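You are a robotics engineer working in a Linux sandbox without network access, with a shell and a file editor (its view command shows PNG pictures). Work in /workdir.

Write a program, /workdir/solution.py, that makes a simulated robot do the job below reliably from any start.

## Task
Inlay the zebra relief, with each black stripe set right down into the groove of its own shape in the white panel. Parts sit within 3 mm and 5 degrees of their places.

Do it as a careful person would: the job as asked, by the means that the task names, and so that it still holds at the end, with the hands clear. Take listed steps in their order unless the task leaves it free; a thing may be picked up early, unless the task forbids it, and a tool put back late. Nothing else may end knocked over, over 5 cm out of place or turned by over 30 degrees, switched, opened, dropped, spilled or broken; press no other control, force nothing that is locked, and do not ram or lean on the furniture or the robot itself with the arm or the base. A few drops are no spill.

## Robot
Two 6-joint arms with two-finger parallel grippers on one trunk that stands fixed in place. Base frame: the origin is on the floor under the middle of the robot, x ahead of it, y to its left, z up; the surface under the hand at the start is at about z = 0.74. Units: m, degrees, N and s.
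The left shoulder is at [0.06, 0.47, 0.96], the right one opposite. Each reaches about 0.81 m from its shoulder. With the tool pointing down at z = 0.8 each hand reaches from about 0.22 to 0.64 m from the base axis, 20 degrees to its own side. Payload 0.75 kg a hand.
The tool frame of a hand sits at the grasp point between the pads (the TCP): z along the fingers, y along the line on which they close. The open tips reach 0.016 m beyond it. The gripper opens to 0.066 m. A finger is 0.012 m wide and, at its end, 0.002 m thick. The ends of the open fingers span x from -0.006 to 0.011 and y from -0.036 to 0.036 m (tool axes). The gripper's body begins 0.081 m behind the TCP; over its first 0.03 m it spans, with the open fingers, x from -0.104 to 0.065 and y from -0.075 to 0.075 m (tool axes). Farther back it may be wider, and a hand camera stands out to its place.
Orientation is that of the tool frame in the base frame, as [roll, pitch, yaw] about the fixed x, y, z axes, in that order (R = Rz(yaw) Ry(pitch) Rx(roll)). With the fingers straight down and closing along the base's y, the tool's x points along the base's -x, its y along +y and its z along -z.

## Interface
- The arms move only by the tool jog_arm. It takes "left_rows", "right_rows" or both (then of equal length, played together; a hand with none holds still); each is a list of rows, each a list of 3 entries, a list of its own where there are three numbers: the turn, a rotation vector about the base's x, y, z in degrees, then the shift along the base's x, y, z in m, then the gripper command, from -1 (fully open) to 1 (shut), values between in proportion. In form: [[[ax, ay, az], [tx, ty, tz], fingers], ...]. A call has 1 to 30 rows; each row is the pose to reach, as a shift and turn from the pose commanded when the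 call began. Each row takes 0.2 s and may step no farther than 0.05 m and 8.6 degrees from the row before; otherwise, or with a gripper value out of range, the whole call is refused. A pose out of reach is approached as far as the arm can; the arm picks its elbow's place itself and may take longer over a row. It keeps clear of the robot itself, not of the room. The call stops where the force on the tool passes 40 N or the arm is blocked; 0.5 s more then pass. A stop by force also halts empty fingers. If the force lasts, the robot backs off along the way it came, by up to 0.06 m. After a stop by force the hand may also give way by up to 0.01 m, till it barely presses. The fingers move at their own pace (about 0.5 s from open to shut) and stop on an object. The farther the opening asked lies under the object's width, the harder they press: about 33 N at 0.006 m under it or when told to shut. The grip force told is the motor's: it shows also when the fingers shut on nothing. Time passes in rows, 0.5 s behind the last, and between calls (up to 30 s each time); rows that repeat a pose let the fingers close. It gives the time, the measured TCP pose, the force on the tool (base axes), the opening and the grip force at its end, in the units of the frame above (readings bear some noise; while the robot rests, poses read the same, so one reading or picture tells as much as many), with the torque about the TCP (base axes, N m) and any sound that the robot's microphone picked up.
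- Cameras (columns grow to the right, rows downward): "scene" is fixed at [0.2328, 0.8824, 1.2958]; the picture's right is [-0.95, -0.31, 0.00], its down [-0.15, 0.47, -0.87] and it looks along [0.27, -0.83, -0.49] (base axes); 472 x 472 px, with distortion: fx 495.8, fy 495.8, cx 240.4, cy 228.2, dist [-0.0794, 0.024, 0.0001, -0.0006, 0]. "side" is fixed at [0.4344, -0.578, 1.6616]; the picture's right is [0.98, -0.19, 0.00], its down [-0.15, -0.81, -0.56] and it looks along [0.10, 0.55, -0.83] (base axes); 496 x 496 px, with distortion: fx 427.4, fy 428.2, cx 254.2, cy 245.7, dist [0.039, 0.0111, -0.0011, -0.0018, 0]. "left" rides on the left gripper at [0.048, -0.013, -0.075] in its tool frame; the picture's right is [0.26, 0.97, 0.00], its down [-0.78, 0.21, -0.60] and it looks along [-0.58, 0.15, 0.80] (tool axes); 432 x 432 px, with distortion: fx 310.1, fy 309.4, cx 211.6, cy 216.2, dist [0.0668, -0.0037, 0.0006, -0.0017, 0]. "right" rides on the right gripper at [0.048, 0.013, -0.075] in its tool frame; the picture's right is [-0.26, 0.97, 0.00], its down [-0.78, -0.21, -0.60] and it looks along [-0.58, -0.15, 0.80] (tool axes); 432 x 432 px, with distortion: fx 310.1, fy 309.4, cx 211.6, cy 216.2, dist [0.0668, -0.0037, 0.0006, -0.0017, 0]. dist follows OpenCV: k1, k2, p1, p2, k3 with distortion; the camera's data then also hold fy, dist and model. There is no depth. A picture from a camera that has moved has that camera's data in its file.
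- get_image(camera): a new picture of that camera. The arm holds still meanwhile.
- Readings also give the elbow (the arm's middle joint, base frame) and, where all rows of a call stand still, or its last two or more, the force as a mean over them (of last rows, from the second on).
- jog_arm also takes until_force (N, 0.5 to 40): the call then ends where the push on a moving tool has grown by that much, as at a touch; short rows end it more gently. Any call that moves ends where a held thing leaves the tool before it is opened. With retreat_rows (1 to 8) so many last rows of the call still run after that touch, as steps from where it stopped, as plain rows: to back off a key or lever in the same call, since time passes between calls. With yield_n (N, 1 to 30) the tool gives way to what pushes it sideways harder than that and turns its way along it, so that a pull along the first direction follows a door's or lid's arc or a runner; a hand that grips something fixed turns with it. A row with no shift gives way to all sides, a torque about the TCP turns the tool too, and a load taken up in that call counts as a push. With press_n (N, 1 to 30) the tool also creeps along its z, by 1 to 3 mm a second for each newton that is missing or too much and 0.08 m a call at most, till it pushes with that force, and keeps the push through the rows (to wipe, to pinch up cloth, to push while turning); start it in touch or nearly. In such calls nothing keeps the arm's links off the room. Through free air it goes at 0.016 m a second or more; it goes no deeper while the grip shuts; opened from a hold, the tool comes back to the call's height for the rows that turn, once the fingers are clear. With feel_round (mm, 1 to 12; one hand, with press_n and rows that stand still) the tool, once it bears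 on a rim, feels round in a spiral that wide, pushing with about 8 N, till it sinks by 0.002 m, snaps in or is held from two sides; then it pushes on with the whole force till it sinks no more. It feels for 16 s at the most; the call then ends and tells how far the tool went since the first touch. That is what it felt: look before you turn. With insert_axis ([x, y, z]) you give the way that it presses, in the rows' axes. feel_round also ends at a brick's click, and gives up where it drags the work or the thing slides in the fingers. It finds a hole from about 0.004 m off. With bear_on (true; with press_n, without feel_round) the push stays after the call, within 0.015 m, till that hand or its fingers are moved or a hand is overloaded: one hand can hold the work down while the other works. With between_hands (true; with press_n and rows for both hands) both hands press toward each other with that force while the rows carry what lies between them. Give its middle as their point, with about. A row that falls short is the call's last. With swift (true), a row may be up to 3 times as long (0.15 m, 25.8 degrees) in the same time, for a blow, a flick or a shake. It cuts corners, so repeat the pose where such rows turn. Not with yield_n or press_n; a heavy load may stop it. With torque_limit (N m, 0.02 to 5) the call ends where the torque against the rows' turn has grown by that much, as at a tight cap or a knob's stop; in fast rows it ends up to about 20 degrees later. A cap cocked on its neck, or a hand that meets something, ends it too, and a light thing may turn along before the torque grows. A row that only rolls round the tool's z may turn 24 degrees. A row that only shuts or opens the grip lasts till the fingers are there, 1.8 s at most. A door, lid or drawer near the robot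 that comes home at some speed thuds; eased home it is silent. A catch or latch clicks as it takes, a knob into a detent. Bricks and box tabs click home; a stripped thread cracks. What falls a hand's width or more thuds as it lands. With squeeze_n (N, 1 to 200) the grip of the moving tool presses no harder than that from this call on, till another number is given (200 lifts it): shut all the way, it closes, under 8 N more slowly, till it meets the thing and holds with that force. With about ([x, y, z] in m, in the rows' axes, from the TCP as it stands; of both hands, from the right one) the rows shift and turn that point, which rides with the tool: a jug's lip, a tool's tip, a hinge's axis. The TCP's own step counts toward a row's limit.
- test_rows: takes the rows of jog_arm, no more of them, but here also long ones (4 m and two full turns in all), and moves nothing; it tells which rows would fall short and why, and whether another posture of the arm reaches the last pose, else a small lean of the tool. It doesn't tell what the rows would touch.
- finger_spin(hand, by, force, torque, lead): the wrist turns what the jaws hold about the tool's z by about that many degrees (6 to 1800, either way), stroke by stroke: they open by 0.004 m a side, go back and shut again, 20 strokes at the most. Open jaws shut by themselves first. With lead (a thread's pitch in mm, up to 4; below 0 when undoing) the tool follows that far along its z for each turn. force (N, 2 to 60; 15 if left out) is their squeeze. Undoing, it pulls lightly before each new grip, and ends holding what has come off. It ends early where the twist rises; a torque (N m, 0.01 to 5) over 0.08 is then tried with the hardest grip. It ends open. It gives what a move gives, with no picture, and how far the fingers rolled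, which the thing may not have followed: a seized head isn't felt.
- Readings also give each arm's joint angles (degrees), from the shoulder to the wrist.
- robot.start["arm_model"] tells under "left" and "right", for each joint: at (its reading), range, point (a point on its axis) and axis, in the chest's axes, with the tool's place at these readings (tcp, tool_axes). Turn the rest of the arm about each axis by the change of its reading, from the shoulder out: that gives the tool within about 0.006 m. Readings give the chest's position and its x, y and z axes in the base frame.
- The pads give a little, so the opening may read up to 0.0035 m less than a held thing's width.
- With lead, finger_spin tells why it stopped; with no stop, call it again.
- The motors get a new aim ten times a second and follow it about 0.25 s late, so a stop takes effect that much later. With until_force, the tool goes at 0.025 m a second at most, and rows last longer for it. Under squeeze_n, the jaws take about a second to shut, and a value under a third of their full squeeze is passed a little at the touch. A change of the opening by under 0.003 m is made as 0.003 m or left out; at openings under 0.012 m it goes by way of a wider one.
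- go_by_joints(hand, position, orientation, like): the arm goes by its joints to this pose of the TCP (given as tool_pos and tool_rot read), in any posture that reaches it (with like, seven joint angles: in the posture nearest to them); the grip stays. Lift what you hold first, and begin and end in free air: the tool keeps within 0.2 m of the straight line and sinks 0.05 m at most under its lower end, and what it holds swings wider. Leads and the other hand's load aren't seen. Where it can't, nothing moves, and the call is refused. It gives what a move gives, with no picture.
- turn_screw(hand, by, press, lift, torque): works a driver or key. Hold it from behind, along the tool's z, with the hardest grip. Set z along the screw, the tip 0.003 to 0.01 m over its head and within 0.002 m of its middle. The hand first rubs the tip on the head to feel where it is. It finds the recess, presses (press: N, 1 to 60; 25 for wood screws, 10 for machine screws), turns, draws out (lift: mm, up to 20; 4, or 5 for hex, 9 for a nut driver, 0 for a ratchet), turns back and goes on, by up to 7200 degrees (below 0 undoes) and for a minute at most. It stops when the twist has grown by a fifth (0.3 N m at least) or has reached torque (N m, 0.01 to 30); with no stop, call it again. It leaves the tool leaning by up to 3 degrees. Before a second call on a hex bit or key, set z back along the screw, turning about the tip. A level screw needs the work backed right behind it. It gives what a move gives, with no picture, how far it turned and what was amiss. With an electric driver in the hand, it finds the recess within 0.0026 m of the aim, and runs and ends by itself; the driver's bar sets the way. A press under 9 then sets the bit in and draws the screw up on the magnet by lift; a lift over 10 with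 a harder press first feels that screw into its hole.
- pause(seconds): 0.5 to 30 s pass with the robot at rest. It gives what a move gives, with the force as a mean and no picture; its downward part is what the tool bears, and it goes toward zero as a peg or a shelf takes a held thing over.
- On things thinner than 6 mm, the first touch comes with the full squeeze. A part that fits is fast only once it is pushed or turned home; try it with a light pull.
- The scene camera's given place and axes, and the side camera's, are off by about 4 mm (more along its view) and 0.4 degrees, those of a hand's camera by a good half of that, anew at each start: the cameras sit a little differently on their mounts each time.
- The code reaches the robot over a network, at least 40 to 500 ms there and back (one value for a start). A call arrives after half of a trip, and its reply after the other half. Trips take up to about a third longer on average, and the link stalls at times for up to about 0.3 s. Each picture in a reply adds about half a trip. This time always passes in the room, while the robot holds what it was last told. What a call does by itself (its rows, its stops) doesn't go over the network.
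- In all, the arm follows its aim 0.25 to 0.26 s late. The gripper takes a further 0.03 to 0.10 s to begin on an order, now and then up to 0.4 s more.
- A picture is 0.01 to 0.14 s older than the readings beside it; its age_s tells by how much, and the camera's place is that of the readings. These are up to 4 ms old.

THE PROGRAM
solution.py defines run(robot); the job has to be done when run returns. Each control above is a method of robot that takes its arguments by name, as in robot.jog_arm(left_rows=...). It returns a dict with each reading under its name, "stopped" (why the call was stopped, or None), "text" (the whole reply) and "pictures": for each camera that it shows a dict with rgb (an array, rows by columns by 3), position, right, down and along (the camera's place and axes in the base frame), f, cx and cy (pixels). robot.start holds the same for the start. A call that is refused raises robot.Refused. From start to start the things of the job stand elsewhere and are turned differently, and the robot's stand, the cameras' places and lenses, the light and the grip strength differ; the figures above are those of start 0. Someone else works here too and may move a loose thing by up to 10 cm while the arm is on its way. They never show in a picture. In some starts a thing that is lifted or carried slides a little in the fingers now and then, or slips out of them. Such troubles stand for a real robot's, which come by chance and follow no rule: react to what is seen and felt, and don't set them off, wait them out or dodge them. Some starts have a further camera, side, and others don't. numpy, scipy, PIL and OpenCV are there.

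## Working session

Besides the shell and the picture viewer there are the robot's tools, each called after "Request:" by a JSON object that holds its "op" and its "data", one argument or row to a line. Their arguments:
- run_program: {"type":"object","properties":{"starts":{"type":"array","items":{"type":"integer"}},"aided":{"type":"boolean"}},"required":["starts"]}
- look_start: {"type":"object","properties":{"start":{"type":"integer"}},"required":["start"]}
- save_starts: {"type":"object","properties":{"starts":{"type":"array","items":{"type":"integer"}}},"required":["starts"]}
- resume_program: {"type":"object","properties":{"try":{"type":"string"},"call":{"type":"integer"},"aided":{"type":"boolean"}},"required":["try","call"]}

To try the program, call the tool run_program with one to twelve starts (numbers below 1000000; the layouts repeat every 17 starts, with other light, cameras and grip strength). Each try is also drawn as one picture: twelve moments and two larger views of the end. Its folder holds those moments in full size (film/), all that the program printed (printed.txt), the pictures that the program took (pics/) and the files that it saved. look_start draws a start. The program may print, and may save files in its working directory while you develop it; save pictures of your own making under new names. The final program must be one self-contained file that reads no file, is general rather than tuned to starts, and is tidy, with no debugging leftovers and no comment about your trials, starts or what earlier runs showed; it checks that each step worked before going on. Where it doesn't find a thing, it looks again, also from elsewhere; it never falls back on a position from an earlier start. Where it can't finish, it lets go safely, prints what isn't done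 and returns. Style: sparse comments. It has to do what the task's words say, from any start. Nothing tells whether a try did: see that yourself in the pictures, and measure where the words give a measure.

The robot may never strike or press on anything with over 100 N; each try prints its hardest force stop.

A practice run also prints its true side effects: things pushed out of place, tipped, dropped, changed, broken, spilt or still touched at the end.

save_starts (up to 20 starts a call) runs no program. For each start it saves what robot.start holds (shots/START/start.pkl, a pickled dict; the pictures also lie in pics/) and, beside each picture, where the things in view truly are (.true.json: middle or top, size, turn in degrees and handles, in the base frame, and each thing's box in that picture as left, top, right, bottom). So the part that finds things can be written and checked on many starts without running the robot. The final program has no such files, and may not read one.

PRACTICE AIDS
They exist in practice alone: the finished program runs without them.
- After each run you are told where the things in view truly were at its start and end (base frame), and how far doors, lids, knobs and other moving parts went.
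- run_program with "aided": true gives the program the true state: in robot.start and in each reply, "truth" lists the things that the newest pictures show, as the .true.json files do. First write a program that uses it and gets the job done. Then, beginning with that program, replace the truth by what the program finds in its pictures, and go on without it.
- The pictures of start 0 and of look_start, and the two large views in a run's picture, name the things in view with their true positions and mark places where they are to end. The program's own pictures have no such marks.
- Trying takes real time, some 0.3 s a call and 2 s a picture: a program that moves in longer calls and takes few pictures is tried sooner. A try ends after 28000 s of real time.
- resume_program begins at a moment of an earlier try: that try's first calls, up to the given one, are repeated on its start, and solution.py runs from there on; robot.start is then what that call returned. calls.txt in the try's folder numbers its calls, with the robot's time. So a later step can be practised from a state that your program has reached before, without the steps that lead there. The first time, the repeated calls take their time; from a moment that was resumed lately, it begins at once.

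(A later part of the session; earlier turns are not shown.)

Request:
{"op": "run_program", "data": {
  "starts": [95301,95302,95303,95304,95305,95306,95307,95308,95309,95310,95311,95312]
}}

```text
start 95301: the program ran to its end; ended at 1298 s after 729 calls; force stops 0; side effects: none; picture: runs/036_start95301/film.png
truly, at the start (base frame, m): zebra stripe middle [0.651, 0.27, 0.749], turned -5.0 degrees; zebra stripe middle [0.491, 0.279, 0.749], turned 17.0 degrees; zebra stripe middle [0.647, -0.254, 0.749], turned 14.0 degrees; zebra stripe middle [0.677, 0.413, 0.749], turned -42.0 degrees; zebra stripe middle [0.357, -0.236, 0.749], turned -131.0 degrees; zebra stripe middle [0.51, -0.166, 0.749], turned 121.0 degrees; zebra stripe middle [0.596, -0.369, 0.749], turned 141.0 degrees; zebra stripe middle [0.439, 0.275, 0.749], turned 78.0 degrees; zebra stripe middle [0.369, 0.339, 0.749], turned 70.0 degrees; zebra stripe middle [0.558, 0.402, 0.749], turned 65.0 degrees; zebra stripe middle [0.376, -0.064, 0.749], turned -66.0 degrees; zebra stripe middle [0.67, -0.164, 0.749], turned 0.0 degrees; zebra stripe middle [0.455, -0.288, 0.749], turned 94.0 degrees; grooved panel middle [0.542, 0.055, 0.751], turned -90.0 degrees
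truly, at the end (base frame, m): zebra stripe middle [0.599, 0.175, 0.766], turned -89.0 degrees; zebra stripe middle [0.579, 0.155, 0.766], turned -88.0 degrees; zebra stripe middle [0.578, 0.103, 0.766], turned -89.0 degrees; zebra stripe middle [0.666, 0.437, 0.768], turned -96.0 degrees; zebra stripe middle [0.602, -0.019, 0.766], turned -89.0 degrees; zebra stripe middle [0.621, -0.029, 0.766], turned -88.0 degrees; zebra stripe middle [0.554, -0.056, 0.766], turned -89.0 degrees; zebra stripe middle [0.506, 0.153, 0.766], turned -88.0 degrees; zebra stripe middle [0.514, -0.008, 0.766], turned -89.0 degrees; zebra stripe middle [0.477, 0.135, 0.766], turned -88.0 degrees; zebra stripe middle [0.474, 0.023, 0.766], turned -88.0 degrees; zebra stripe middle [0.462, -0.054, 0.766], turned -89.0 degrees; zebra stripe middle [0.442, 0.085, 0.766], turned -88.0 degrees; flower heart middle [0.362, -0.505, 0.747], turned -90.0 degrees; small petal ring middle [0.432, -0.5, 0.744], turned -90.0 degrees; flower heart middle [0.362, -0.585, 0.747], turned -90.0 degrees
Setback: the left arm was stopped: stopped in row 5 (left hand): the held thing left the tool; the commanded pose is now the measured one.
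Setback: stripe 4 doesn't sit in its groove.
Setback: the left arm was stopped: stopped in row 11 (left hand): the held thing left the tool; the commanded pose is now the measured one.
Not inlaid: stripes [3].

start 95302: the program ran to its end; ended at 1080 s after 614 calls; force stops 0; side effects: none; picture: runs/036_start95302/film.png
truly, at the start (base frame, m): zebra stripe middle [0.624, 0.298, 0.749], turned -145.0 degrees; zebra stripe middle [0.484, 0.285, 0.749], turned 12.0 degrees; zebra stripe middle [0.569, -0.213, 0.749], turned -11.0 degrees; zebra stripe middle [0.555, 0.407, 0.749], turned -41.0 degrees; zebra stripe middle [0.336, -0.221, 0.749], turned -133.0 degrees; zebra stripe middle [0.494, -0.322, 0.749], turned 113.0 degrees; zebra stripe middle [0.721, -0.372, 0.749], turned -32.0 degrees; zebra stripe middle [0.351, 0.18, 0.749], turned 79.0 degrees; zebra stripe middle [0.354, 0.364, 0.749], turned -129.0 degrees; zebra stripe middle [0.453, 0.421, 0.749], turned 96.0 degrees; zebra stripe middle [0.505, -0.177, 0.749], turned -65.0 degrees; zebra stripe middle [0.673, -0.16, 0.749], turned -84.0 degrees; zebra stripe middle [0.397, -0.375, 0.749], turned -165.0 degrees; grooved panel middle [0.542, 0.055, 0.751], turned -90.0 degrees
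truly, at the end (base frame, m): zebra stripe middle [0.599, 0.178, 0.766], turned -88.0 degrees; zebra stripe middle [0.579, 0.158, 0.766], turned -89.0 degrees; zebra stripe middle [0.578, 0.106, 0.766], turned -88.0 degrees; zebra stripe middle [0.582, 0.045, 0.766], turned -89.0 degrees; zebra stripe middle [0.601, -0.015, 0.766], turned -89.0 degrees; zebra stripe middle [0.621, -0.025, 0.766], turned -89.0 degrees; zebra stripe middle [0.554, -0.052, 0.766], turned -89.0 degrees; zebra stripe middle [0.506, 0.157, 0.766], turned -88.0 degrees; zebra stripe middle [0.514, -0.006, 0.766], turned -89.0 degrees; zebra stripe middle [0.477, 0.139, 0.766], turned -88.0 degrees; zebra stripe middle [0.474, 0.027, 0.766], turned -88.0 degrees; zebra stripe middle [0.46, -0.051, 0.766], turned -88.0 degrees; zebra stripe middle [0.442, 0.088, 0.766], turned -89.0 degrees; flower heart middle [0.362, -0.505, 0.747], turned -90.0 degrees; small petal ring middle [0.432, -0.5, 0.744], turned -90.0 degrees; flower heart middle [0.362, -0.585, 0.747], turned -90.0 degrees
Setback: stripe 0 isn't where it was.
Setback: stripe 5 doesn't go into its groove.
Setback: something is in the way at stripe 11.
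All the stripes are inlaid.

start 95303: the program ran to its end; ended at 1591 s after 757 calls; force stops 0; side effects: none; picture: runs/036_start95303/film.png
truly, at the start (base frame, m): zebra stripe middle [0.487, 0.313, 0.749], turned 107.0 degrees; zebra stripe middle [0.386, 0.347, 0.749], turned 17.0 degrees; zebra stripe middle [0.468, -0.214, 0.749], turned -3.0 degrees; zebra stripe middle [0.465, 0.438, 0.749], turned -37.0 degrees; zebra stripe middle [0.272, -0.106, 0.749], turned 99.0 degrees; zebra stripe middle [0.423, -0.284, 0.749], turned 89.0 degrees; zebra stripe middle [0.559, -0.36, 0.749], turned 160.0 degrees; zebra stripe middle [0.259, 0.305, 0.749], turned 97.0 degrees; zebra stripe middle [0.281, 0.45, 0.749], turned 99.0 degrees; zebra stripe middle [0.347, 0.466, 0.749], turned 84.0 degrees; zebra stripe middle [0.385, -0.114, 0.749], turned -79.0 degrees; zebra stripe middle [0.521, -0.103, 0.749], turned -51.0 degrees; zebra stripe middle [0.34, -0.247, 0.749], turned 63.0 degrees; grooved panel middle [0.442, 0.105, 0.751], turned -90.0 degrees; zebra leaflet middle [0.689, 0.151, 0.873], turned -87.0 degrees
truly, at the end (base frame, m): zebra stripe middle [0.51, 0.228, 0.766], turned -91.0 degrees; zebra stripe middle [0.49, 0.208, 0.766], turned -90.0 degrees; zebra stripe middle [0.488, 0.156, 0.766], turned -90.0 degrees; zebra stripe middle [0.489, 0.094, 0.766], turned -90.0 degrees; zebra stripe middle [0.507, 0.034, 0.766], turned -90.0 degrees; zebra stripe middle [0.527, 0.024, 0.766], turned -90.0 degrees; zebra stripe middle [0.459, -0.001, 0.766], turned -90.0 degrees; zebra stripe middle [0.417, 0.209, 0.766], turned -90.0 degrees; zebra stripe middle [0.421, 0.047, 0.766], turned -90.0 degrees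; zebra stripe middle [0.388, 0.192, 0.766], turned -89.0 degrees; zebra stripe middle [0.382, 0.079, 0.766], turned -89.0 degrees; zebra stripe middle [0.366, 0.003, 0.766], turned -90.0 degrees; zebra stripe middle [0.351, 0.142, 0.766], turned -90.0 degrees; small petal ring middle [0.332, -0.45, 0.744], turned -90.0 degrees; flower heart middle [0.262, -0.455, 0.747], turned -90.0 degrees; wide petal ring middle [0.417, -0.445, 0.744], turned -90.0 degrees
Setback: stripe 11 doesn't go into its groove.
Setback: stripe 10 doesn't go into its groove.
Setback: stripe 10 doesn't sit in its groove.
All the stripes are inlaid.

start 95304: the program ran to its end; ended at 1467 s after 699 calls; force stops 0; side effects: none; picture: runs/036_start95304/film.png
truly, at the start (base frame, m): zebra stripe middle [0.643, 0.275, 0.749], turned -25.0 degrees; zebra stripe middle [0.496, 0.299, 0.749], turned -4.0 degrees; zebra stripe middle [0.572, -0.237, 0.749], turned -3.0 degrees; zebra stripe middle [0.604, 0.379, 0.749], turned -13.0 degrees; zebra stripe middle [0.348, -0.218, 0.749], turned 103.0 degrees; zebra stripe middle [0.498, -0.256, 0.749], turned 72.0 degrees; zebra stripe middle [0.648, -0.291, 0.749], turned -97.0 degrees; zebra stripe middle [0.384, 0.238, 0.749], turned 95.0 degrees; zebra stripe middle [0.349, 0.368, 0.749], turned 93.0 degrees; zebra stripe middle [0.459, 0.428, 0.749], turned -77.0 degrees; zebra stripe middle [0.468, -0.17, 0.749], turned 159.0 degrees; zebra stripe middle [0.639, -0.175, 0.749], turned 29.0 degrees; zebra stripe middle [0.44, -0.373, 0.749], turned -86.0 degrees; grooved panel middle [0.542, 0.055, 0.751], turned -90.0 degrees
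truly, at the end (base frame, m): zebra stripe middle [0.602, 0.177, 0.766], turned -89.0 degrees; zebra stripe middle [0.582, 0.157, 0.766], turned -88.0 degrees; zebra stripe middle [0.581, 0.105, 0.766], turned -90.0 degrees; zebra stripe middle [0.583, 0.043, 0.766], turned -89.0 degrees; zebra stripe middle [0.319, -0.139, 0.769], turned 118.0 degrees; zebra stripe middle [0.622, -0.027, 0.766], turned -89.0 degrees; zebra stripe middle [0.554, -0.054, 0.766], turned -88.0 degrees; zebra stripe middle [0.508, 0.157, 0.766], turned -89.0 degrees; zebra stripe middle [0.515, -0.006, 0.766], turned -90.0 degrees; zebra stripe middle [0.48, 0.138, 0.766], turned -89.0 degrees; zebra stripe middle [0.475, 0.027, 0.766], turned -89.0 degrees; zebra stripe middle [0.461, -0.051, 0.766], turned -89.0 degrees; zebra stripe middle [0.444, 0.089, 0.766], turned -89.0 degrees; flower heart middle [0.362, -0.505, 0.747], turned -90.0 degrees; small petal ring middle [0.432, -0.5, 0.744], turned -90.0 degrees; flower heart middle [0.362, -0.585, 0.747], turned -90.0 degrees
Setback: the fingers didn't get hold of stripe 1.
Setback: the right arm was stopped: stopped in row 14 (right hand): the held thing left the tool; the commanded pose is now the measured one.
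Setback: the right arm was stopped: stopped in row 5 (right hand): the held thing left the tool; the commanded pose is now the measured one.
Not inlaid: stripes [4].

start 95305: the program ran to its end; ended at 1072 s after 543 calls; force stops 0; side effects: none; picture: runs/036_start95305/film.png
truly, at the start (base frame, m): zebra stripe middle [0.533, 0.255, 0.749], turned -103.0 degrees; zebra stripe middle [0.436, 0.297, 0.749], turned 17.0 degrees; zebra stripe middle [0.523, -0.242, 0.749], turned -8.0 degrees; zebra stripe middle [0.536, 0.354, 0.749], turned -42.0 degrees; zebra stripe middle [0.313, -0.197, 0.749], turned 92.0 degrees; zebra stripe middle [0.426, -0.344, 0.749], turned 86.0 degrees; zebra stripe middle [0.595, -0.197, 0.749], turned -68.0 degrees; zebra stripe middle [0.379, 0.322, 0.749], turned 74.0 degrees; zebra stripe middle [0.29, 0.286, 0.749], turned 77.0 degrees; zebra stripe middle [0.394, 0.441, 0.749], turned 86.0 degrees; zebra stripe middle [0.436, -0.191, 0.749], turned -82.0 degrees; zebra stripe middle [0.685, -0.163, 0.749], turned 24.0 degrees; zebra stripe middle [0.377, -0.196, 0.749], turned 85.0 degrees; grooved panel middle [0.492, 0.055, 0.751], turned -90.0 degrees
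truly, at the end (base frame, m): zebra stripe middle [0.555, 0.175, 0.766], turned -90.0 degrees; zebra stripe middle [0.534, 0.156, 0.766], turned -89.0 degrees; zebra stripe middle [0.533, 0.104, 0.766], turned -90.0 degrees; zebra stripe middle [0.535, 0.042, 0.766], turned -90.0 degrees; zebra stripe middle [0.552, -0.019, 0.766], turned -90.0 degrees; zebra stripe middle [0.572, -0.029, 0.766], turned -90.0 degrees; zebra stripe middle [0.504, -0.053, 0.766], turned -90.0 degrees; zebra stripe middle [0.461, 0.157, 0.766], turned -90.0 degrees; zebra stripe middle [0.466, -0.006, 0.766], turned -90.0 degrees; zebra stripe middle [0.433, 0.139, 0.766], turned -90.0 degrees; zebra stripe middle [0.427, 0.027, 0.766], turned -90.0 degrees; zebra stripe middle [0.411, -0.05, 0.766], turned -90.0 degrees; zebra stripe middle [0.396, 0.09, 0.766], turned -90.0 degrees; flower heart middle [0.312, -0.505, 0.747], turned -90.0 degrees; small petal ring middle [0.382, -0.5, 0.744], turned -90.0 degrees; flower heart middle [0.312, -0.585, 0.747], turned -90.0 degrees
All the stripes are inlaid.

start 95306: the program ran to its end; ended at 1525 s after 864 calls; force stops 0; side effects: none; picture: runs/036_start95306/film.png
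truly, at the start (base frame, m): zebra stripe middle [0.478, 0.367, 0.749], turned 19.0 degrees; zebra stripe middle [0.397, 0.339, 0.749], turned 23.0 degrees; zebra stripe middle [0.449, -0.197, 0.749], turned -3.0 degrees; zebra stripe middle [0.578, 0.397, 0.749], turned 7.0 degrees; zebra stripe middle [0.261, -0.052, 0.749], turned -97.0 degrees; zebra stripe middle [0.461, -0.297, 0.749], turned 84.0 degrees; zebra stripe middle [0.532, -0.194, 0.749], turned -108.0 degrees; zebra stripe middle [0.329, 0.371, 0.749], turned 100.0 degrees; zebra stripe middle [0.214, 0.372, 0.749], turned -72.0 degrees; zebra stripe middle [0.296, 0.459, 0.749], turned -87.0 degrees; zebra stripe middle [0.389, -0.148, 0.749], turned -93.0 degrees; zebra stripe middle [0.532, -0.11, 0.749], turned 48.0 degrees; zebra stripe middle [0.326, -0.221, 0.749], turned 109.0 degrees; grooved panel middle [0.442, 0.105, 0.751], turned -90.0 degrees; zebra leaflet middle [0.701, 0.086, 0.873], turned -90.0 degrees
truly, at the end (base frame, m): zebra stripe middle [0.51, 0.228, 0.766], turned -91.0 degrees; zebra stripe middle [0.489, 0.209, 0.766], turned -90.0 degrees; zebra stripe middle [0.487, 0.157, 0.766], turned -91.0 degrees; zebra stripe middle [0.487, 0.095, 0.766], turned -90.0 degrees; zebra stripe middle [0.505, 0.034, 0.766], turned -90.0 degrees; zebra stripe middle [0.525, 0.024, 0.766], turned -91.0 degrees; zebra stripe middle [0.457, -0.001, 0.766], turned -90.0 degrees; zebra stripe middle [0.416, 0.209, 0.766], turned -90.0 degrees; zebra stripe middle [0.419, 0.047, 0.766], turned -90.0 degrees; zebra stripe middle [0.387, 0.193, 0.766], turned -90.0 degrees; zebra stripe middle [0.38, 0.08, 0.766], turned -90.0 degrees; zebra stripe middle [0.365, 0.003, 0.766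], turned -91.0 degrees; zebra stripe middle [0.35, 0.143, 0.766], turned -90.0 degrees; flower heart middle [0.262, -0.455, 0.747], turned -90.0 degrees; small petal ring middle [0.332, -0.45, 0.744], turned -90.0 degrees; flower heart middle [0.262, -0.535, 0.747], turned -90.0 degrees
Setback: the fingers didn't get hold of stripe 1.
Setback: stripe 3 doesn't sit in its groove.
Setback: stripe 3 doesn't sit in its groove.
Setback: stripe 7 doesn't sit in its groove.
Setback: the right arm was stopped: stopped in row 5 (right hand): the held thing left the tool; the commanded pose is now the measured one.
Setback: the left arm was stopped: stopped in row 12 (left hand): the held thing left the tool; the commanded pose is now the measured one.
Setback: stripe 11 doesn't sit in its groove.
All the stripes are inlaid.

start 95307: the program ran to its end; ended at 1044 s after 545 calls; force stops 0; side effects: none; picture: runs/036_start95307/film.png
truly, at the start (base frame, m): zebra stripe middle [0.613, 0.261, 0.749], turned 9.0 degrees; zebra stripe middle [0.486, 0.297, 0.749], turned 17.0 degrees; zebra stripe middle [0.548, -0.221, 0.749], turned -10.0 degrees; zebra stripe middle [0.542, 0.425, 0.749], turned -133.0 degrees; zebra stripe middle [0.361, -0.24, 0.749], turned -125.0 degrees; zebra stripe middle [0.445, -0.387, 0.749], turned -134.0 degrees; zebra stripe middle [0.629, -0.318, 0.749], turned 72.0 degrees; zebra stripe middle [0.442, 0.299, 0.749], turned 77.0 degrees; zebra stripe middle [0.347, 0.33, 0.749], turned -50.0 degrees; zebra stripe middle [0.445, 0.401, 0.749], turned 85.0 degrees; zebra stripe middle [0.366, -0.09, 0.749], turned -96.0 degrees; zebra stripe middle [0.644, -0.199, 0.749], turned -132.0 degrees; zebra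 stripe middle [0.462, -0.244, 0.749], turned 92.0 degrees; grooved panel middle [0.542, 0.055, 0.751], turned -90.0 degrees
truly, at the end (base frame, m): zebra stripe middle [0.602, 0.179, 0.766], turned -89.0 degrees; zebra stripe middle [0.582, 0.16, 0.766], turned -90.0 degrees; zebra stripe middle [0.58, 0.108, 0.766], turned -90.0 degrees; zebra stripe middle [0.581, 0.046, 0.766], turned -90.0 degrees; zebra stripe middle [0.599, -0.014, 0.766], turned -90.0 degrees; zebra stripe middle [0.62, -0.025, 0.766], turned -90.0 degrees; zebra stripe middle [0.551, -0.049, 0.766], turned -90.0 degrees; zebra stripe middle [0.509, 0.16, 0.766], turned -91.0 degrees; zebra stripe middle [0.513, -0.002, 0.766], turned -90.0 degrees; zebra stripe middle [0.48, 0.144, 0.766], turned -90.0 degrees; zebra stripe middle [0.473, 0.03, 0.766], turned -89.0 degrees; zebra stripe middle [0.458, -0.046, 0.766], turned -89.0 degrees; zebra stripe middle [0.442, 0.093, 0.766], turned -90.0 degrees; flower heart middle [0.362, -0.505, 0.747], turned -90.0 degrees; small petal ring middle [0.432, -0.5, 0.744], turned -90.0 degrees; flower heart middle [0.362, -0.585, 0.747], turned -90.0 degrees
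Setback: stripe 0 isn't where it was.
Setback: stripe 5 doesn't sit in its groove.
All the stripes are inlaid.

start 95308: the program ran to its end; ended at 1207 s after 639 calls; force stops 0; side effects: none; picture: runs/036_start95308/film.png
truly, at the start (base frame, m): zebra stripe middle [0.6, 0.266, 0.749], turned 147.0 degrees; zebra stripe middle [0.52, 0.346, 0.749], turned -2.0 degrees; zebra stripe middle [0.611, -0.244, 0.749], turned -168.0 degrees; zebra stripe middle [0.661, 0.365, 0.749], turned 79.0 degrees; zebra stripe middle [0.372, -0.2, 0.749], turned 1.0 degrees; zebra stripe middle [0.527, -0.262, 0.749], turned 87.0 degrees; zebra stripe middle [0.697, -0.392, 0.749], turned -39.0 degrees; zebra stripe middle [0.394, 0.256, 0.749], turned 90.0 degrees; zebra stripe middle [0.335, 0.389, 0.749], turned 106.0 degrees; zebra stripe middle [0.423, 0.398, 0.749], turned 103.0 degrees; zebra stripe middle [0.367, -0.049, 0.749], turned -90.0 degrees; zebra stripe middle [0.635, -0.144, 0.749], turned -18.0 degrees; zebra stripe middle [0.339, -0.346, 0.749], turned -80.0 degrees; grooved panel middle [0.542, 0.055, 0.751], turned -90.0 degrees
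truly, at the end (base frame, m): zebra stripe middle [0.605, 0.179, 0.766], turned -88.0 degrees; zebra stripe middle [0.584, 0.159, 0.766], turned -89.0 degrees; zebra stripe middle [0.583, 0.107, 0.766], turned -89.0 degrees; zebra stripe middle [0.585, 0.046, 0.766], turned -89.0 degrees; zebra stripe middle [0.603, -0.015, 0.766], turned -90.0 degrees; zebra stripe middle [0.623, -0.025, 0.766], turned -89.0 degrees; zebra stripe middle [0.556, -0.05, 0.766], turned -89.0 degrees; zebra stripe middle [0.511, 0.159, 0.766], turned -89.0 degrees; zebra stripe middle [0.517, -0.003, 0.766], turned -90.0 degrees; zebra stripe middle [0.482, 0.143, 0.766], turned -90.0 degrees; zebra stripe middle [0.477, 0.029, 0.766], turned -89.0 degrees; zebra stripe middle [0.462, -0.047, 0.766], turned -90.0 degrees; zebra stripe middle [0.446, 0.093, 0.766], turned -89.0 degrees; flower heart middle [0.362, -0.505, 0.747], turned -90.0 degrees; small petal ring middle [0.432, -0.5, 0.744], turned -90.0 degrees; flower heart middle [0.362, -0.585, 0.747], turned -90.0 degrees
Setback: the fingers didn't get hold of stripe 1.
Setback: stripe 11 doesn't sit in its groove.
All the stripes are inlaid.

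start 95309: the program ran to its end; ended at 976 s after 553 calls; force stops 0; side effects: none; picture: runs/036_start95309/film.png
truly, at the start (base frame, m): zebra stripe middle [0.592, 0.24, 0.749], turned 80.0 degrees; zebra stripe middle [0.489, 0.29, 0.749], turned 14.0 degrees; zebra stripe middle [0.645, -0.242, 0.749], turned -24.0 degrees; zebra stripe middle [0.653, 0.335, 0.749], turned -10.0 degrees; zebra stripe middle [0.362, -0.181, 0.749], turned -95.0 degrees; zebra stripe middle [0.51, -0.33, 0.749], turned 98.0 degrees; zebra stripe middle [0.571, -0.366, 0.749], turned 92.0 degrees; zebra stripe middle [0.43, 0.32, 0.749], turned 81.0 degrees; zebra stripe middle [0.362, 0.319, 0.749], turned -98.0 degrees; zebra stripe middle [0.516, 0.405, 0.749], turned -124.0 degrees; zebra stripe middle [0.508, -0.2, 0.749], turned -94.0 degrees; zebra stripe middle [0.607, -0.142, 0.749], turned 6.0 degrees; zebra stripe middle [0.459, -0.233, 0.749], turned 88.0 degrees; grooved panel middle [0.542, 0.055, 0.751], turned -90.0 degrees
truly, at the end (base frame, m): zebra stripe middle [0.6, 0.182, 0.766], turned -88.0 degrees; zebra stripe middle [0.581, 0.162, 0.766], turned -87.0 degrees; zebra stripe middle [0.581, 0.11, 0.766], turned -88.0 degrees; zebra stripe middle [0.584, 0.048, 0.766], turned -88.0 degrees; zebra stripe middle [0.605, -0.012, 0.766], turned -88.0 degrees; zebra stripe middle [0.625, -0.022, 0.766], turned -88.0 degrees; zebra stripe middle [0.558, -0.049, 0.766], turned -88.0 degrees; zebra stripe middle [0.508, 0.16, 0.766], turned -88.0 degrees; zebra stripe middle [0.518, -0.003, 0.766], turned -88.0 degrees; zebra stripe middle [0.48, 0.141, 0.766], turned -88.0 degrees; zebra stripe middle [0.478, 0.029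, 0.766], turned -88.0 degrees; zebra stripe middle [0.465, -0.049, 0.766], turned -88.0 degrees; zebra stripe middle [0.445, 0.091, 0.766], turned -88.0 degrees; flower heart middle [0.362, -0.505, 0.747], turned -90.0 degrees; small petal ring middle [0.432, -0.5, 0.744], turned -90.0 degrees; flower heart middle [0.362, -0.585, 0.747], turned -90.0 degrees
Setback: stripe 6 doesn't sit in its groove.
Setback: the fingers didn't get hold of stripe 9.
All the stripes are inlaid.

start 95310: the program ran to its end; ended at 1051 s after 577 calls; force stops 0; side effects: none; picture: runs/036_start95310/film.png
truly, at the start (base frame, m): zebra stripe middle [0.575, 0.26, 0.749], turned 141.0 degrees; zebra stripe middle [0.446, 0.295, 0.749], turned 11.0 degrees; zebra stripe middle [0.499, -0.195, 0.749], turned 6.0 degrees; zebra stripe middle [0.565, 0.386, 0.749], turned -35.0 degrees; zebra stripe middle [0.321, -0.235, 0.749], turned 94.0 degrees; zebra stripe middle [0.355, -0.41, 0.749], turned 114.0 degrees; zebra stripe middle [0.664, -0.387, 0.749], turned -60.0 degrees; zebra stripe middle [0.326, 0.241, 0.749], turned 54.0 degrees; zebra stripe middle [0.313, 0.36, 0.749], turned -117.0 degrees; zebra stripe middle [0.432, 0.426, 0.749], turned 102.0 degrees; zebra stripe middle [0.438, -0.227, 0.749], turned -97.0 degrees; zebra stripe middle [0.613, -0.2, 0.749], turned -112.0 degrees; zebra stripe middle [0.389, -0.24, 0.749], turned 96.0 degrees; grooved panel middle [0.492, 0.055, 0.751], turned -90.0 degrees; zebra leaflet middle [0.733, 0.089, 0.873], turned -89.0 degrees
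truly, at the end (base frame, m): zebra stripe middle [0.552, 0.177, 0.766], turned -89.0 degrees; zebra stripe middle [0.532, 0.157, 0.766], turned -89.0 degrees; zebra stripe middle [0.53, 0.105, 0.766], turned -90.0 degrees; zebra stripe middle [0.533, 0.043, 0.766], turned -89.0 degrees; zebra stripe middle [0.552, -0.017, 0.766], turned -89.0 degrees; zebra stripe middle [0.572, -0.026, 0.766], turned -91.0 degrees; zebra stripe middle [0.504, -0.052, 0.766], turned -90.0 degrees; zebra stripe middle [0.459, 0.157, 0.766], turned -90.0 degrees; zebra stripe middle [0.465, -0.005, 0.766], turned -89.0 degrees; zebra stripe middle [0.43, 0.14, 0.766], turned -90.0 degrees; zebra stripe middle [0.426, 0.027, 0.766], turned -89.0 degrees; zebra stripe middle [0.411, -0.049, 0.766], turned -89.0 degrees; zebra stripe middle [0.393, 0.09, 0.766], turned -89.0 degrees; flower heart middle [0.312, -0.505, 0.747], turned -90.0 degrees; small petal ring middle [0.382, -0.5, 0.744], turned -90.0 degrees; flower heart middle [0.312, -0.585, 0.747], turned -90.0 degrees
Setback: stripe 0 doesn't go into its groove.
All the stripes are inlaid.

start 95311: the program ran to its end; ended at 973 s after 537 calls; force stops 0; side effects: none; picture: runs/036_start95311/film.png
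truly, at the start (base frame, m): zebra stripe middle [0.566, 0.297, 0.749], turned -18.0 degrees; zebra stripe middle [0.487, 0.285, 0.749], turned 19.0 degrees; zebra stripe middle [0.565, -0.164, 0.749], turned 3.0 degrees; zebra stripe middle [0.679, 0.352, 0.749], turned -46.0 degrees; zebra stripe middle [0.392, -0.216, 0.749], turned 164.0 degrees; zebra stripe middle [0.521, -0.324, 0.749], turned 71.0 degrees; zebra stripe middle [0.648, -0.285, 0.749], turned 37.0 degrees; zebra stripe middle [0.389, 0.233, 0.749], turned -102.0 degrees; zebra stripe middle [0.333, 0.357, 0.749], turned -77.0 degrees; zebra stripe middle [0.411, 0.403, 0.749], turned 107.0 degrees; zebra stripe middle [0.52, -0.175, 0.749], turned -82.0 degrees; zebra stripe middle [0.634, -0.156, 0.749], turned -177.0 degrees; zebra stripe middle [0.405, -0.412, 0.749], turned 173.0 degrees; grooved panel middle [0.542, 0.055, 0.751], turned -90.0 degrees
truly, at the end (base frame, m): zebra stripe middle [0.602, 0.178, 0.766], turned -88.0 degrees; zebra stripe middle [0.582, 0.159, 0.766], turned -88.0 degrees; zebra stripe middle [0.581, 0.106, 0.766], turned -88.0 degrees; zebra stripe middle [0.585, 0.044, 0.766], turned -88.0 degrees; zebra stripe middle [0.604, -0.016, 0.766], turned -89.0 degrees; zebra stripe middle [0.625, -0.026, 0.766], turned -89.0 degrees; zebra stripe middle [0.557, -0.052, 0.766], turned -88.0 degrees; zebra stripe middle [0.51, 0.157, 0.766], turned -89.0 degrees; zebra stripe middle [0.517, -0.006, 0.766], turned -89.0 degrees; zebra stripe middle [0.481, 0.139, 0.766], turned -89.0 degrees; zebra stripe middle [0.477, 0.026, 0.766], turned -88.0 degrees; zebra stripe middle [0.464, -0.051, 0.766], turned -89.0 degrees; zebra stripe middle [0.445, 0.089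, 0.766], turned -88.0 degrees; flower heart middle [0.362, -0.505, 0.747], turned -90.0 degrees; small petal ring middle [0.432, -0.5, 0.744], turned -90.0 degrees; flower heart middle [0.362, -0.585, 0.747], turned -90.0 degrees
Setback: the right arm was stopped: stopped in row 5 (right hand): the held thing left the tool; the commanded pose is now the measured one.
All the stripes are inlaid.

start 95312: the program ran to its end; ended at 916 s after 542 calls; force stops 0; side effects: none; picture: runs/036_start95312/film.png
truly, at the start (base frame, m): zebra stripe middle [0.586, 0.232, 0.749], turned -94.0 degrees; zebra stripe middle [0.527, 0.349, 0.749], turned 12.0 degrees; zebra stripe middle [0.554, -0.246, 0.749], turned -16.0 degrees; zebra stripe middle [0.632, 0.317, 0.749], turned -14.0 degrees; zebra stripe middle [0.377, -0.229, 0.749], turned 77.0 degrees; zebra stripe middle [0.63, -0.274, 0.749], turned 174.0 degrees; zebra stripe middle [0.534, -0.381, 0.749], turned -58.0 degrees; zebra stripe middle [0.439, 0.276, 0.749], turned 73.0 degrees; zebra stripe middle [0.355, 0.355, 0.749], turned 62.0 degrees; zebra stripe middle [0.45, 0.419, 0.749], turned 90.0 degrees; zebra stripe middle [0.497, -0.162, 0.749], turned -82.0 degrees; zebra stripe middle [0.634, -0.182, 0.749], turned 116.0 degrees; zebra stripe middle [0.456, -0.289, 0.749], turned 83.0 degrees; grooved panel middle [0.542, 0.055, 0.751], turned -90.0 degrees
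truly, at the end (base frame, m): zebra stripe middle [0.597, 0.178, 0.766], turned -87.0 degrees; zebra stripe middle [0.577, 0.158, 0.766], turned -88.0 degrees; zebra stripe middle [0.577, 0.106, 0.766], turned -88.0 degrees; zebra stripe middle [0.582, 0.044, 0.766], turned -88.0 degrees; zebra stripe middle [0.601, -0.016, 0.766], turned -87.0 degrees; zebra stripe middle [0.622, -0.025, 0.766], turned -87.0 degrees; zebra stripe middle [0.555, -0.053, 0.766], turned -88.0 degrees; zebra stripe middle [0.504, 0.156, 0.766], turned -87.0 degrees; zebra stripe middle [0.515, -0.007, 0.766], turned -88.0 degrees; zebra stripe middle [0.476, 0.136, 0.766], turned -87.0 degrees; zebra stripe middle [0.475, 0.025, 0.766], turned -87.0 degrees; zebra stripe middle [0.462, -0.052, 0.766], turned -87.0 degrees; zebra stripe middle [0.441, 0.085, 0.766], turned -87.0 degrees; flower heart middle [0.362, -0.505, 0.747], turned -90.0 degrees; small petal ring middle [0.432, -0.5, 0.744], turned -90.0 degrees; flower heart middle [0.362, -0.585, 0.747], turned -90.0 degrees
Setback: the fingers didn't get hold of stripe 1.
All the stripes are inlaid.
```

View /workdir/runs/036_start95301/film.png

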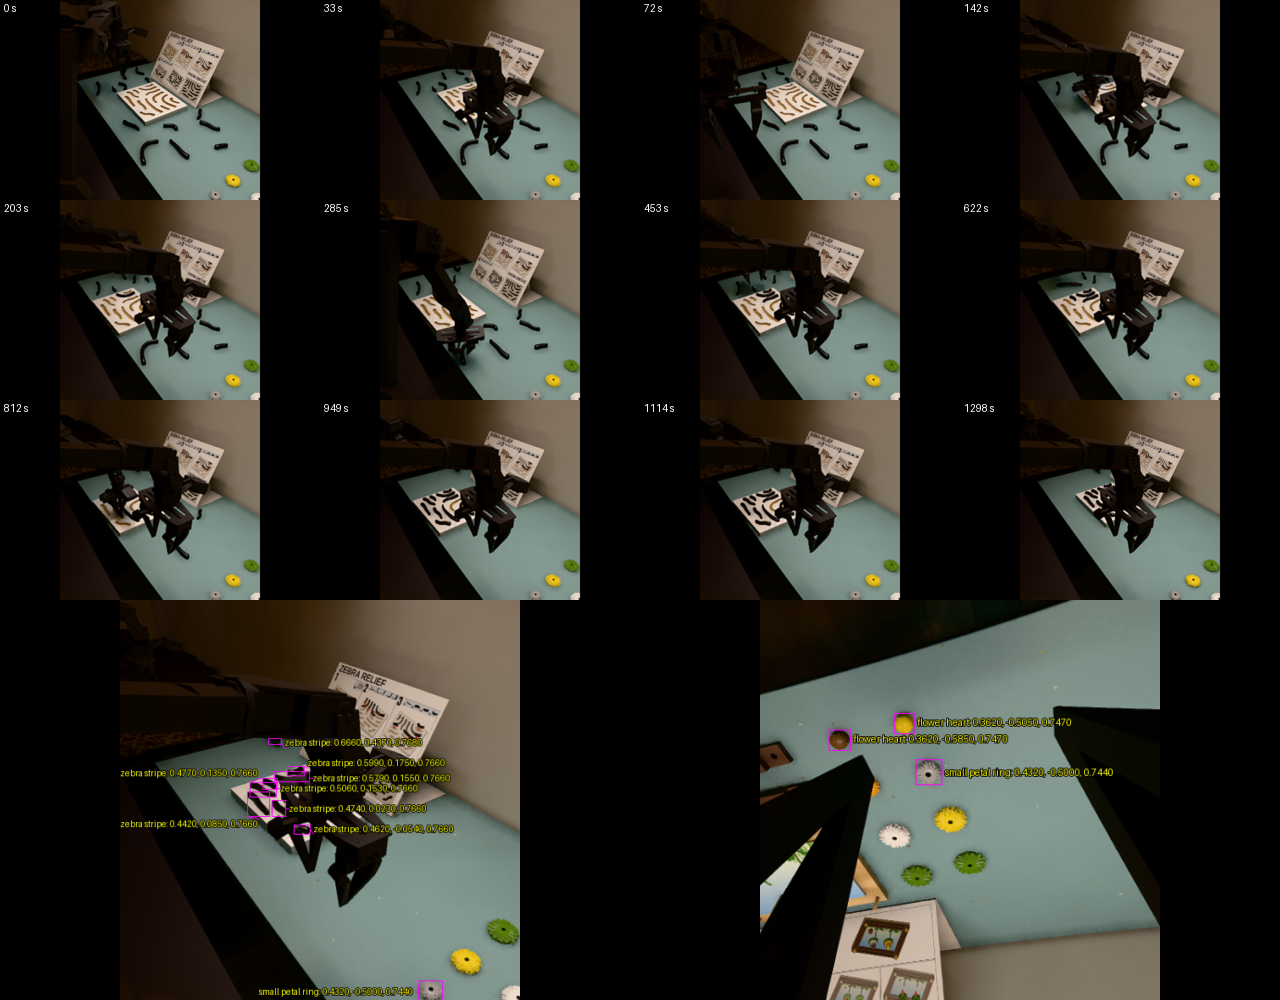

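View /workdir/runs/036_start95304/film.png

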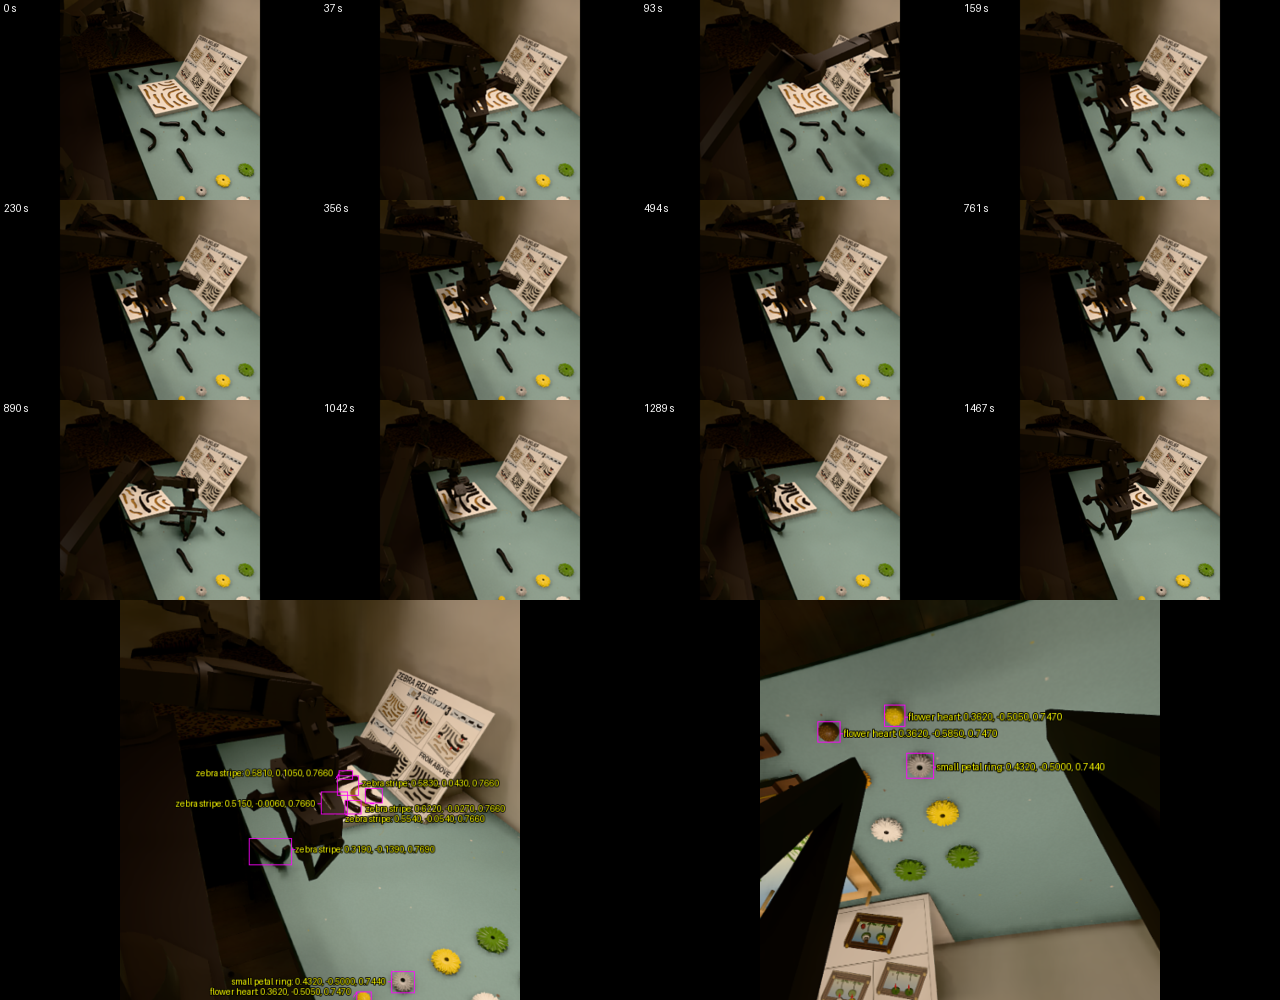

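```bash
cd /workdir; cp solution.py dev/solution_final_036.py; rm -rf dev/src_036; cp -r src dev/src_036; for s in 95301 95304; do ls runs/036_start$s; ls runs/036_start$s/pics | wc -l; grep get_image runs/036_start$s/calls.txt | awk '{printf "%s:%s ",$1,$2}'; echo; done
```

```text
calls.txt
film
film.png
pics
printed.txt
solution.py
436
1:0.1 4:7.1 6:11.9 8:15.6 10:18.6 12:21.9 14:24.7 16:28.5 18:31.0 20:33.5 22:37.2 24:38.8 26:40.7 29:48.5 31:53.3 33:56.9 35:59.7 37:62.9 39:65.7 41:69.5 43:72.2 45:74.7 47:78.4 49:79.9 51:81.8 54:111.3 65:135.1 74:158.6 76:164.0 83:175.5 88:182.2 96:192.9 98:196.0 100:202.8 112:218.2 114:220.7 116:224.0 118:230.9 120:234.2 122:236.7 124:242.3 133:254.8 138:261.3 147:272.5 149:275.6 152:282.2 161:295.5 166:302.1 175:313.1 177:316.2 192:345.8 199:356.8 204:363.0 211:372.2 213:375.4 215:380.3 228:410.8 237:424.9 242:431.6 249:442.5 251:445.6 253:452.7 260:465.9 265:472.4 272:481.6 274:485.5 277:497.9 286:514.6 291:520.7 300:531.5 302:537.2 305:545.7 314:558.8 316:561.3 318:564.6 320:571.3 322:574.6 324:577.1 336:606.9 338:609.4 340:612.7 342:619.5 344:622.0 346:625.3 357:649.5 359:653.9 361:657.1 363:663.5 370:675.5 375:681.8 387:697.6 389:702.4 392:711.6 400:726.4 405:732.7 414:743.7 416:749.4 419:757.6 426:770.3 431:776.6 438:786.3 440:791.0 442:794.8 449:807.9 454:814.2 463:825.4 465:828.5 468:837.4 476:851.8 481:857.7 492:872.4 494:875.5 496:880.3 503:893.0 508:899.3 516:910.4 518:915.1 521:923.0 523:924.2 525:929.0 527:932.9 529:935.8 531:939.4 533:942.0 535:946.9 537:949.1 539:951.6 541:954.1 543:957.8 545:959.4 547:961.3 550:969.4 552:972.0 554:974.7 556:977.2 558:980.9 560:982.4 562:984.5 565:996.2 567:998.7 569:1002.0 571:1009.5 573:1012.8 575:1015.3 577:1024.8 579:1026.0 581:1030.8 583:1034.7 585:1037.5 587:1041.2 589:1043.8 591:1048.7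 593:1050.9 595:1053.4 597:1056.2 599:1059.9 601:1061.5 603:1063.6 606:1071.5 608:1074.1 610:1076.8 612:1079.3 614:1083.0 616:1084.5 618:1086.7 621:1098.6 623:1101.1 625:1104.4 627:1111.6 629:1113.8 631:1116.5 633:1119.1 635:1122.8 637:1124.3 639:1126.2 642:1134.1 644:1136.7 646:1139.4 648:1141.9 650:1145.6 652:1147.1 654:1149.2 657:1161.0 659:1163.6 661:1166.9 663:1174.0 665:1176.2 667:1178.9 669:1181.4 671:1185.1 673:1186.6 675:1188.5 678:1196.7 680:1199.3 682:1202.1 684:1204.6 686:1208.3 688:1209.8 690:1211.9 693:1223.1 695:1225.6 697:1228.9 699:1236.2 701:1239.5 703:1242.0 705:1250.8 707:1252.0 709:1256.9 711:1260.7 713:1263.5 715:1267.2 717:1269.8 719:1274.7 728:1294.0 
calls.txt
film
film.png
pics
printed.txt
solution.py
378
1:0.2 4:8.1 6:13.6 8:18.0 10:21.8 12:26.0 14:29.4 16:33.8 18:37.1 20:40.3 22:44.5 24:46.7 26:49.4 29:58.3 31:63.6 33:67.8 35:71.3 37:75.1 39:78.3 41:82.4 43:85.8 45:88.9 47:93.0 49:95.2 51:97.9 54:125.9 65:151.2 74:177.1 76:182.5 84:199.0 86:202.1 88:206.1 90:213.8 98:227.6 103:235.5 112:248.6 115:257.1 117:262.7 126:278.0 131:285.9 143:304.4 145:309.7 148:319.4 157:336.3 159:340.3 161:344.2 164:356.2 166:359.0 168:362.4 170:365.5 172:369.7 174:372.0 176:374.5 179:383.5 181:386.6 183:389.9 185:393.0 187:397.1 189:399.3 191:401.8 193:422.7 195:425.9 197:429.8 200:443.3 212:475.8 214:478.6 216:482.0 218:485.1 220:489.4 222:491.5 224:494.1 227:503.1 229:506.4 231:509.7 233:513.0 235:517.3 237:519.5 239:522.0 241:543.6 243:548.4 245:551.5 248:562.8 256:575.4 261:583.4 268:594.0 270:597.7 272:601.1 274:603.9 276:607.2 278:610.3 280:614.5 282:616.7 284:619.3 287:628.2 289:631.2 291:634.6 293:637.7 295:642.0 297:644.2 299:646.9 301:666.8 303:669.8 305:674.0 308:685.6 321:719.4 329:734.4 334:742.5 348:765.1 350:769.6 352:775.3 359:788.3 364:796.0 377:815.8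 379:821.1 381:826.8 389:843.2 394:850.7 406:869.1 408:875.5 411:884.0 418:899.0 423:907.0 432:920.9 434:927.2 436:933.1 450:963.0 459:982.2 464:990.0 472:1002.2 474:1008.5 476:1012.9 484:1031.4 489:1039.2 498:1053.2 500:1059.5 503:1068.5 511:1082.3 516:1090.0 530:1111.3 532:1117.7 535:1125.8 545:1145.6 547:1148.8 549:1153.7 551:1162.6 553:1167.7 555:1171.7 567:1209.0 569:1212.1 571:1216.9 573:1224.2 580:1238.1 585:1246.1 594:1260.3 596:1266.6 598:1271.5 605:1287.3 610:1294.8 624:1316.4 629:1324.0 642:1344.0 644:1348.5 647:1356.7 649:1358.6 651:1364.1 653:1368.4 655:1371.8 657:1376.1 659:1379.4 661:1384.9 663:1387.0 665:1392.4 667:1396.8 669:1400.3 671:1404.6 673:1407.9 675:1413.3 677:1415.2 679:1420.8 681:1425.1 683:1428.5 685:1432.8 687:1436.1 689:1441.7 698:1462.6 
```

```bash
cd /workdir; ls runs/036_start95301/pics | head -8; cat runs/036_start95301/pics/$(ls runs/036_start95301/pics | grep json | sed -n 10p); cat > dev/mont2.py <<'E'
import sys,glob,re
from PIL import Image, ImageDraw
run,a,b=sys.argv[1],int(sys.argv[2]),int(sys.argv[3]); n=int(sys.argv[4]) if len(sys.argv)>4 else 4
fs=[f for f in sorted(glob.glob(f'runs/{run}/pics/*.png'),key=lambda f:int(f.split('/')[-1].split('_')[0])) if a<=int(f.split('/')[-1].split('_')[0])<=b][:16]
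S=1296//n
im=Image.new('RGB',(S*n,S*((len(fs)+n-1)//n)))
for i,f in enumerate(fs):
    p=Image.open(f).convert('RGB').resize((S,S)).point(lambda v:min(255,int(255*(v/255)**0.7))); ImageDraw.Draw(p).text((3,3),f.split('/')[-1],fill=(255,255,0)); im.paste(p,(S*(i%n),S*(i//n)))
im.save(sys.argv[5] if len(sys.argv)>5 else 'view/m.png'); print(len(fs))
E
ls runs/036_start95301/pics | grep png | sort -n | tr '\n' ' ' | cut -c1-3000; echo; ls runs/036_start95304/pics | grep png | sort -n | tr '\n' ' ' | cut -c1-2000
```

```text
000_left.json
000_left.png
000_right.json
000_right.png
000_scene.json
000_scene.png
000_side.json
000_side.png
{"position": [0.4428, 0.1343, 0.9943], "right": [0.9649, 0.0564, 0.2565], "down": [-0.0399, -0.9338, 0.3555], "along": [0.2596, -0.3534, -0.8988], "f": 310.1, "cx": 211.6, "cy": 216.2, "fy": 309.4, "dist": [0.0668, -0.0037, 0.0006, -0.0017, 0], "model": "radial", "age_s": 0.025}000_left.png 000_right.png 000_scene.png 000_side.png 001_scene.png 005_left.png 007_left.png 010_left.png 012_left.png 015_left.png 017_left.png 020_left.png 022_left.png 025_left.png 027_left.png 030_left.png 032_left.png 036_right.png 039_right.png 041_right.png 044_right.png 046_right.png 049_right.png 051_right.png 054_right.png 056_right.png 059_right.png 061_right.png 063_right.png 067_left.png 081_left.png 093_left.png 095_left.png 103_left.png 109_left.png 118_left.png 120_left.png 123_left.png 136_left.png 138_left.png 140_left.png 143_left.png 145_left.png 147_left.png 149_left.png 159_left.png 165_left.png 175_left.png 177_left.png 180_right.png 190_right.png 196_right.png 205_right.png 207_right.png 224_right.png 231_right.png 237_right.png 244_right.png 246_right.png 248_right.png 263_left.png 272_left.png 278_left.png 285_left.png 287_left.png 290_left.png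 297_left.png 302_left.png 310_left.png 312_left.png 315_right.png 325_right.png 330_right.png 340_right.png 342_right.png 345_left.png 355_left.png 357_left.png 359_left.png 361_left.png 363_left.png 365_left.png 378_left.png 380_left.png 382_left.png 384_left.png 387_left.png 389_left.png 400_left.png 402_left.png 405_left.png 407_left.png 414_left.png 419_left.png 432_left.png 434_left.png 437_right.png 445_right.png 451_right.png 460_right.png 462_right.png 465_left.png 473_left.png 478_left.png 485_left.png 487_left.png 489_left.png 496_left.png 502_left.png 511_left.png 513_left.png 516_right.png 524_right.png 530_right.png 541_right.png 543_right.png 545_right.png 552_right.png 557_right.png 566_right.png 568_right.png 571_left.png 573_left.png 575_left.png 577_left.png 579_left.png 581_left.png 583_left.png 585_left.png 588_left.png 590_left.png 592_left.png 594_left.png 596_left.png 598_left.png 601_right.png 603_right.png 605_right.png 607_right.png 609_right.png 611_right.png 613_right.png 616_left.png 618_left.png 621_left.png 623_left.png 625_left.png 627_left.png 629_left.png 631_left.png 633_left.png 635_left.png 637_left.png 639_left.png 641_left.png 643_left.png 645_left.png 647_left.png 650_left.png 652_left.png 654_left.png 656_left.png 659_right.png 661_right.png 663_right.png 665_right.png 667_right.png 669_right.png 671_right.png 674_left.png 676_left.png 678_left.png 680_left.png 683_left.png 685_left.png 687_left.png 689_left.png 691_left.png 693_left.png 696_right.png 698_right.png 700_right.png 702_right.png 704_right.png 706_right.png 708_right.png 711_left.png 713_left.png 715_left.png 718_left.png 720_left.png 722_left.png 724_left.png 726_left.png 728_left.png 730_left.png 733_right.png 735_right.png 737_right.png 739_right.png 741_right.png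 743_right.png 745_right.png 748_left.png 750_left.png 752_left.png 755_left.png 757_left.png 759_left.png 761_left.png 763_left.png 765_left.png 767_left.png 769_left.png 771_left.png 773_left.png 775_left.png 784_left.png 

000_left.png 000_right.png 000_scene.png 000_side.png 001_scene.png 005_left.png 008_left.png 010_left.png 013_left.png 015_left.png 018_left.png 020_left.png 023_left.png 025_left.png 028_left.png 030_left.png 032_left.png 037_right.png 040_right.png 042_right.png 045_right.png 047_right.png 050_right.png 052_right.png 055_right.png 057_right.png 060_right.png 062_right.png 064_right.png 069_left.png 083_left.png 094_left.png 097_left.png 106_left.png 108_left.png 111_left.png 113_left.png 122_left.png 128_left.png 138_left.png 142_left.png 144_left.png 154_left.png 159_left.png 173_left.png 175_left.png 179_right.png 189_right.png 191_right.png 193_right.png 197_left.png 199_left.png 201_left.png 203_left.png 205_left.png 207_left.png 209_left.png 213_right.png 215_right.png 217_right.png 219_right.png 221_right.png 223_right.png 226_right.png 229_right.png 231_right.png 233_right.png 236_left.png 250_left.png 252_left.png 254_left.png 256_left.png 258_left.png 260_left.png 263_left.png 266_right.png 268_right.png 270_right.png 272_right.png 274_right.png 276_right.png 279_right.png 281_right.png 283_right.png 286_right.png 289_left.png 297_left.png 303_left.png 310_left.png 312_left.png 314_left.png 316_left.png 318_left.png 320_left.png 323_left.png 325_left.png 327_left.png 330_right.png 332_right.png 334_right.png 336_right.png 338_right.png 340_right.png 343_right.png 345_right.png 347_right.png 349_right.png 353_right.png 366_left.png 375_left.png 380_left.png 395_left.png 397_left.png 399_left.png 406_left.png 411_left.png 425_left.png 427_left.png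 429_left.png 437_left.png 443_left.png 455_left.png 457_left.png 460_right.png 468_right.png 473_right.png 482_right.png 484_right.png 486_right.png 501_right.png 510_right.png 516_right.png 524_right.png 526_right.png 528_right.png 536_right.png 541_right.png 551_right.png 553_right.png 556_left.png 564_left.png 569_left.png 584_left.png 586_left.png 589_right.png 599_right.png 601_right.png 603_right.png 606_ri
```

```bash
cd /workdir; python dev/mont2.py 036_start95301 355 389 4 view/m1.png; python dev/mont2.py 036_start95304 179 233 4 view/m2.png; python dev/mont2.py 036_start95301 612 623 4 view/m3.png
```

```text
12
16
5
```

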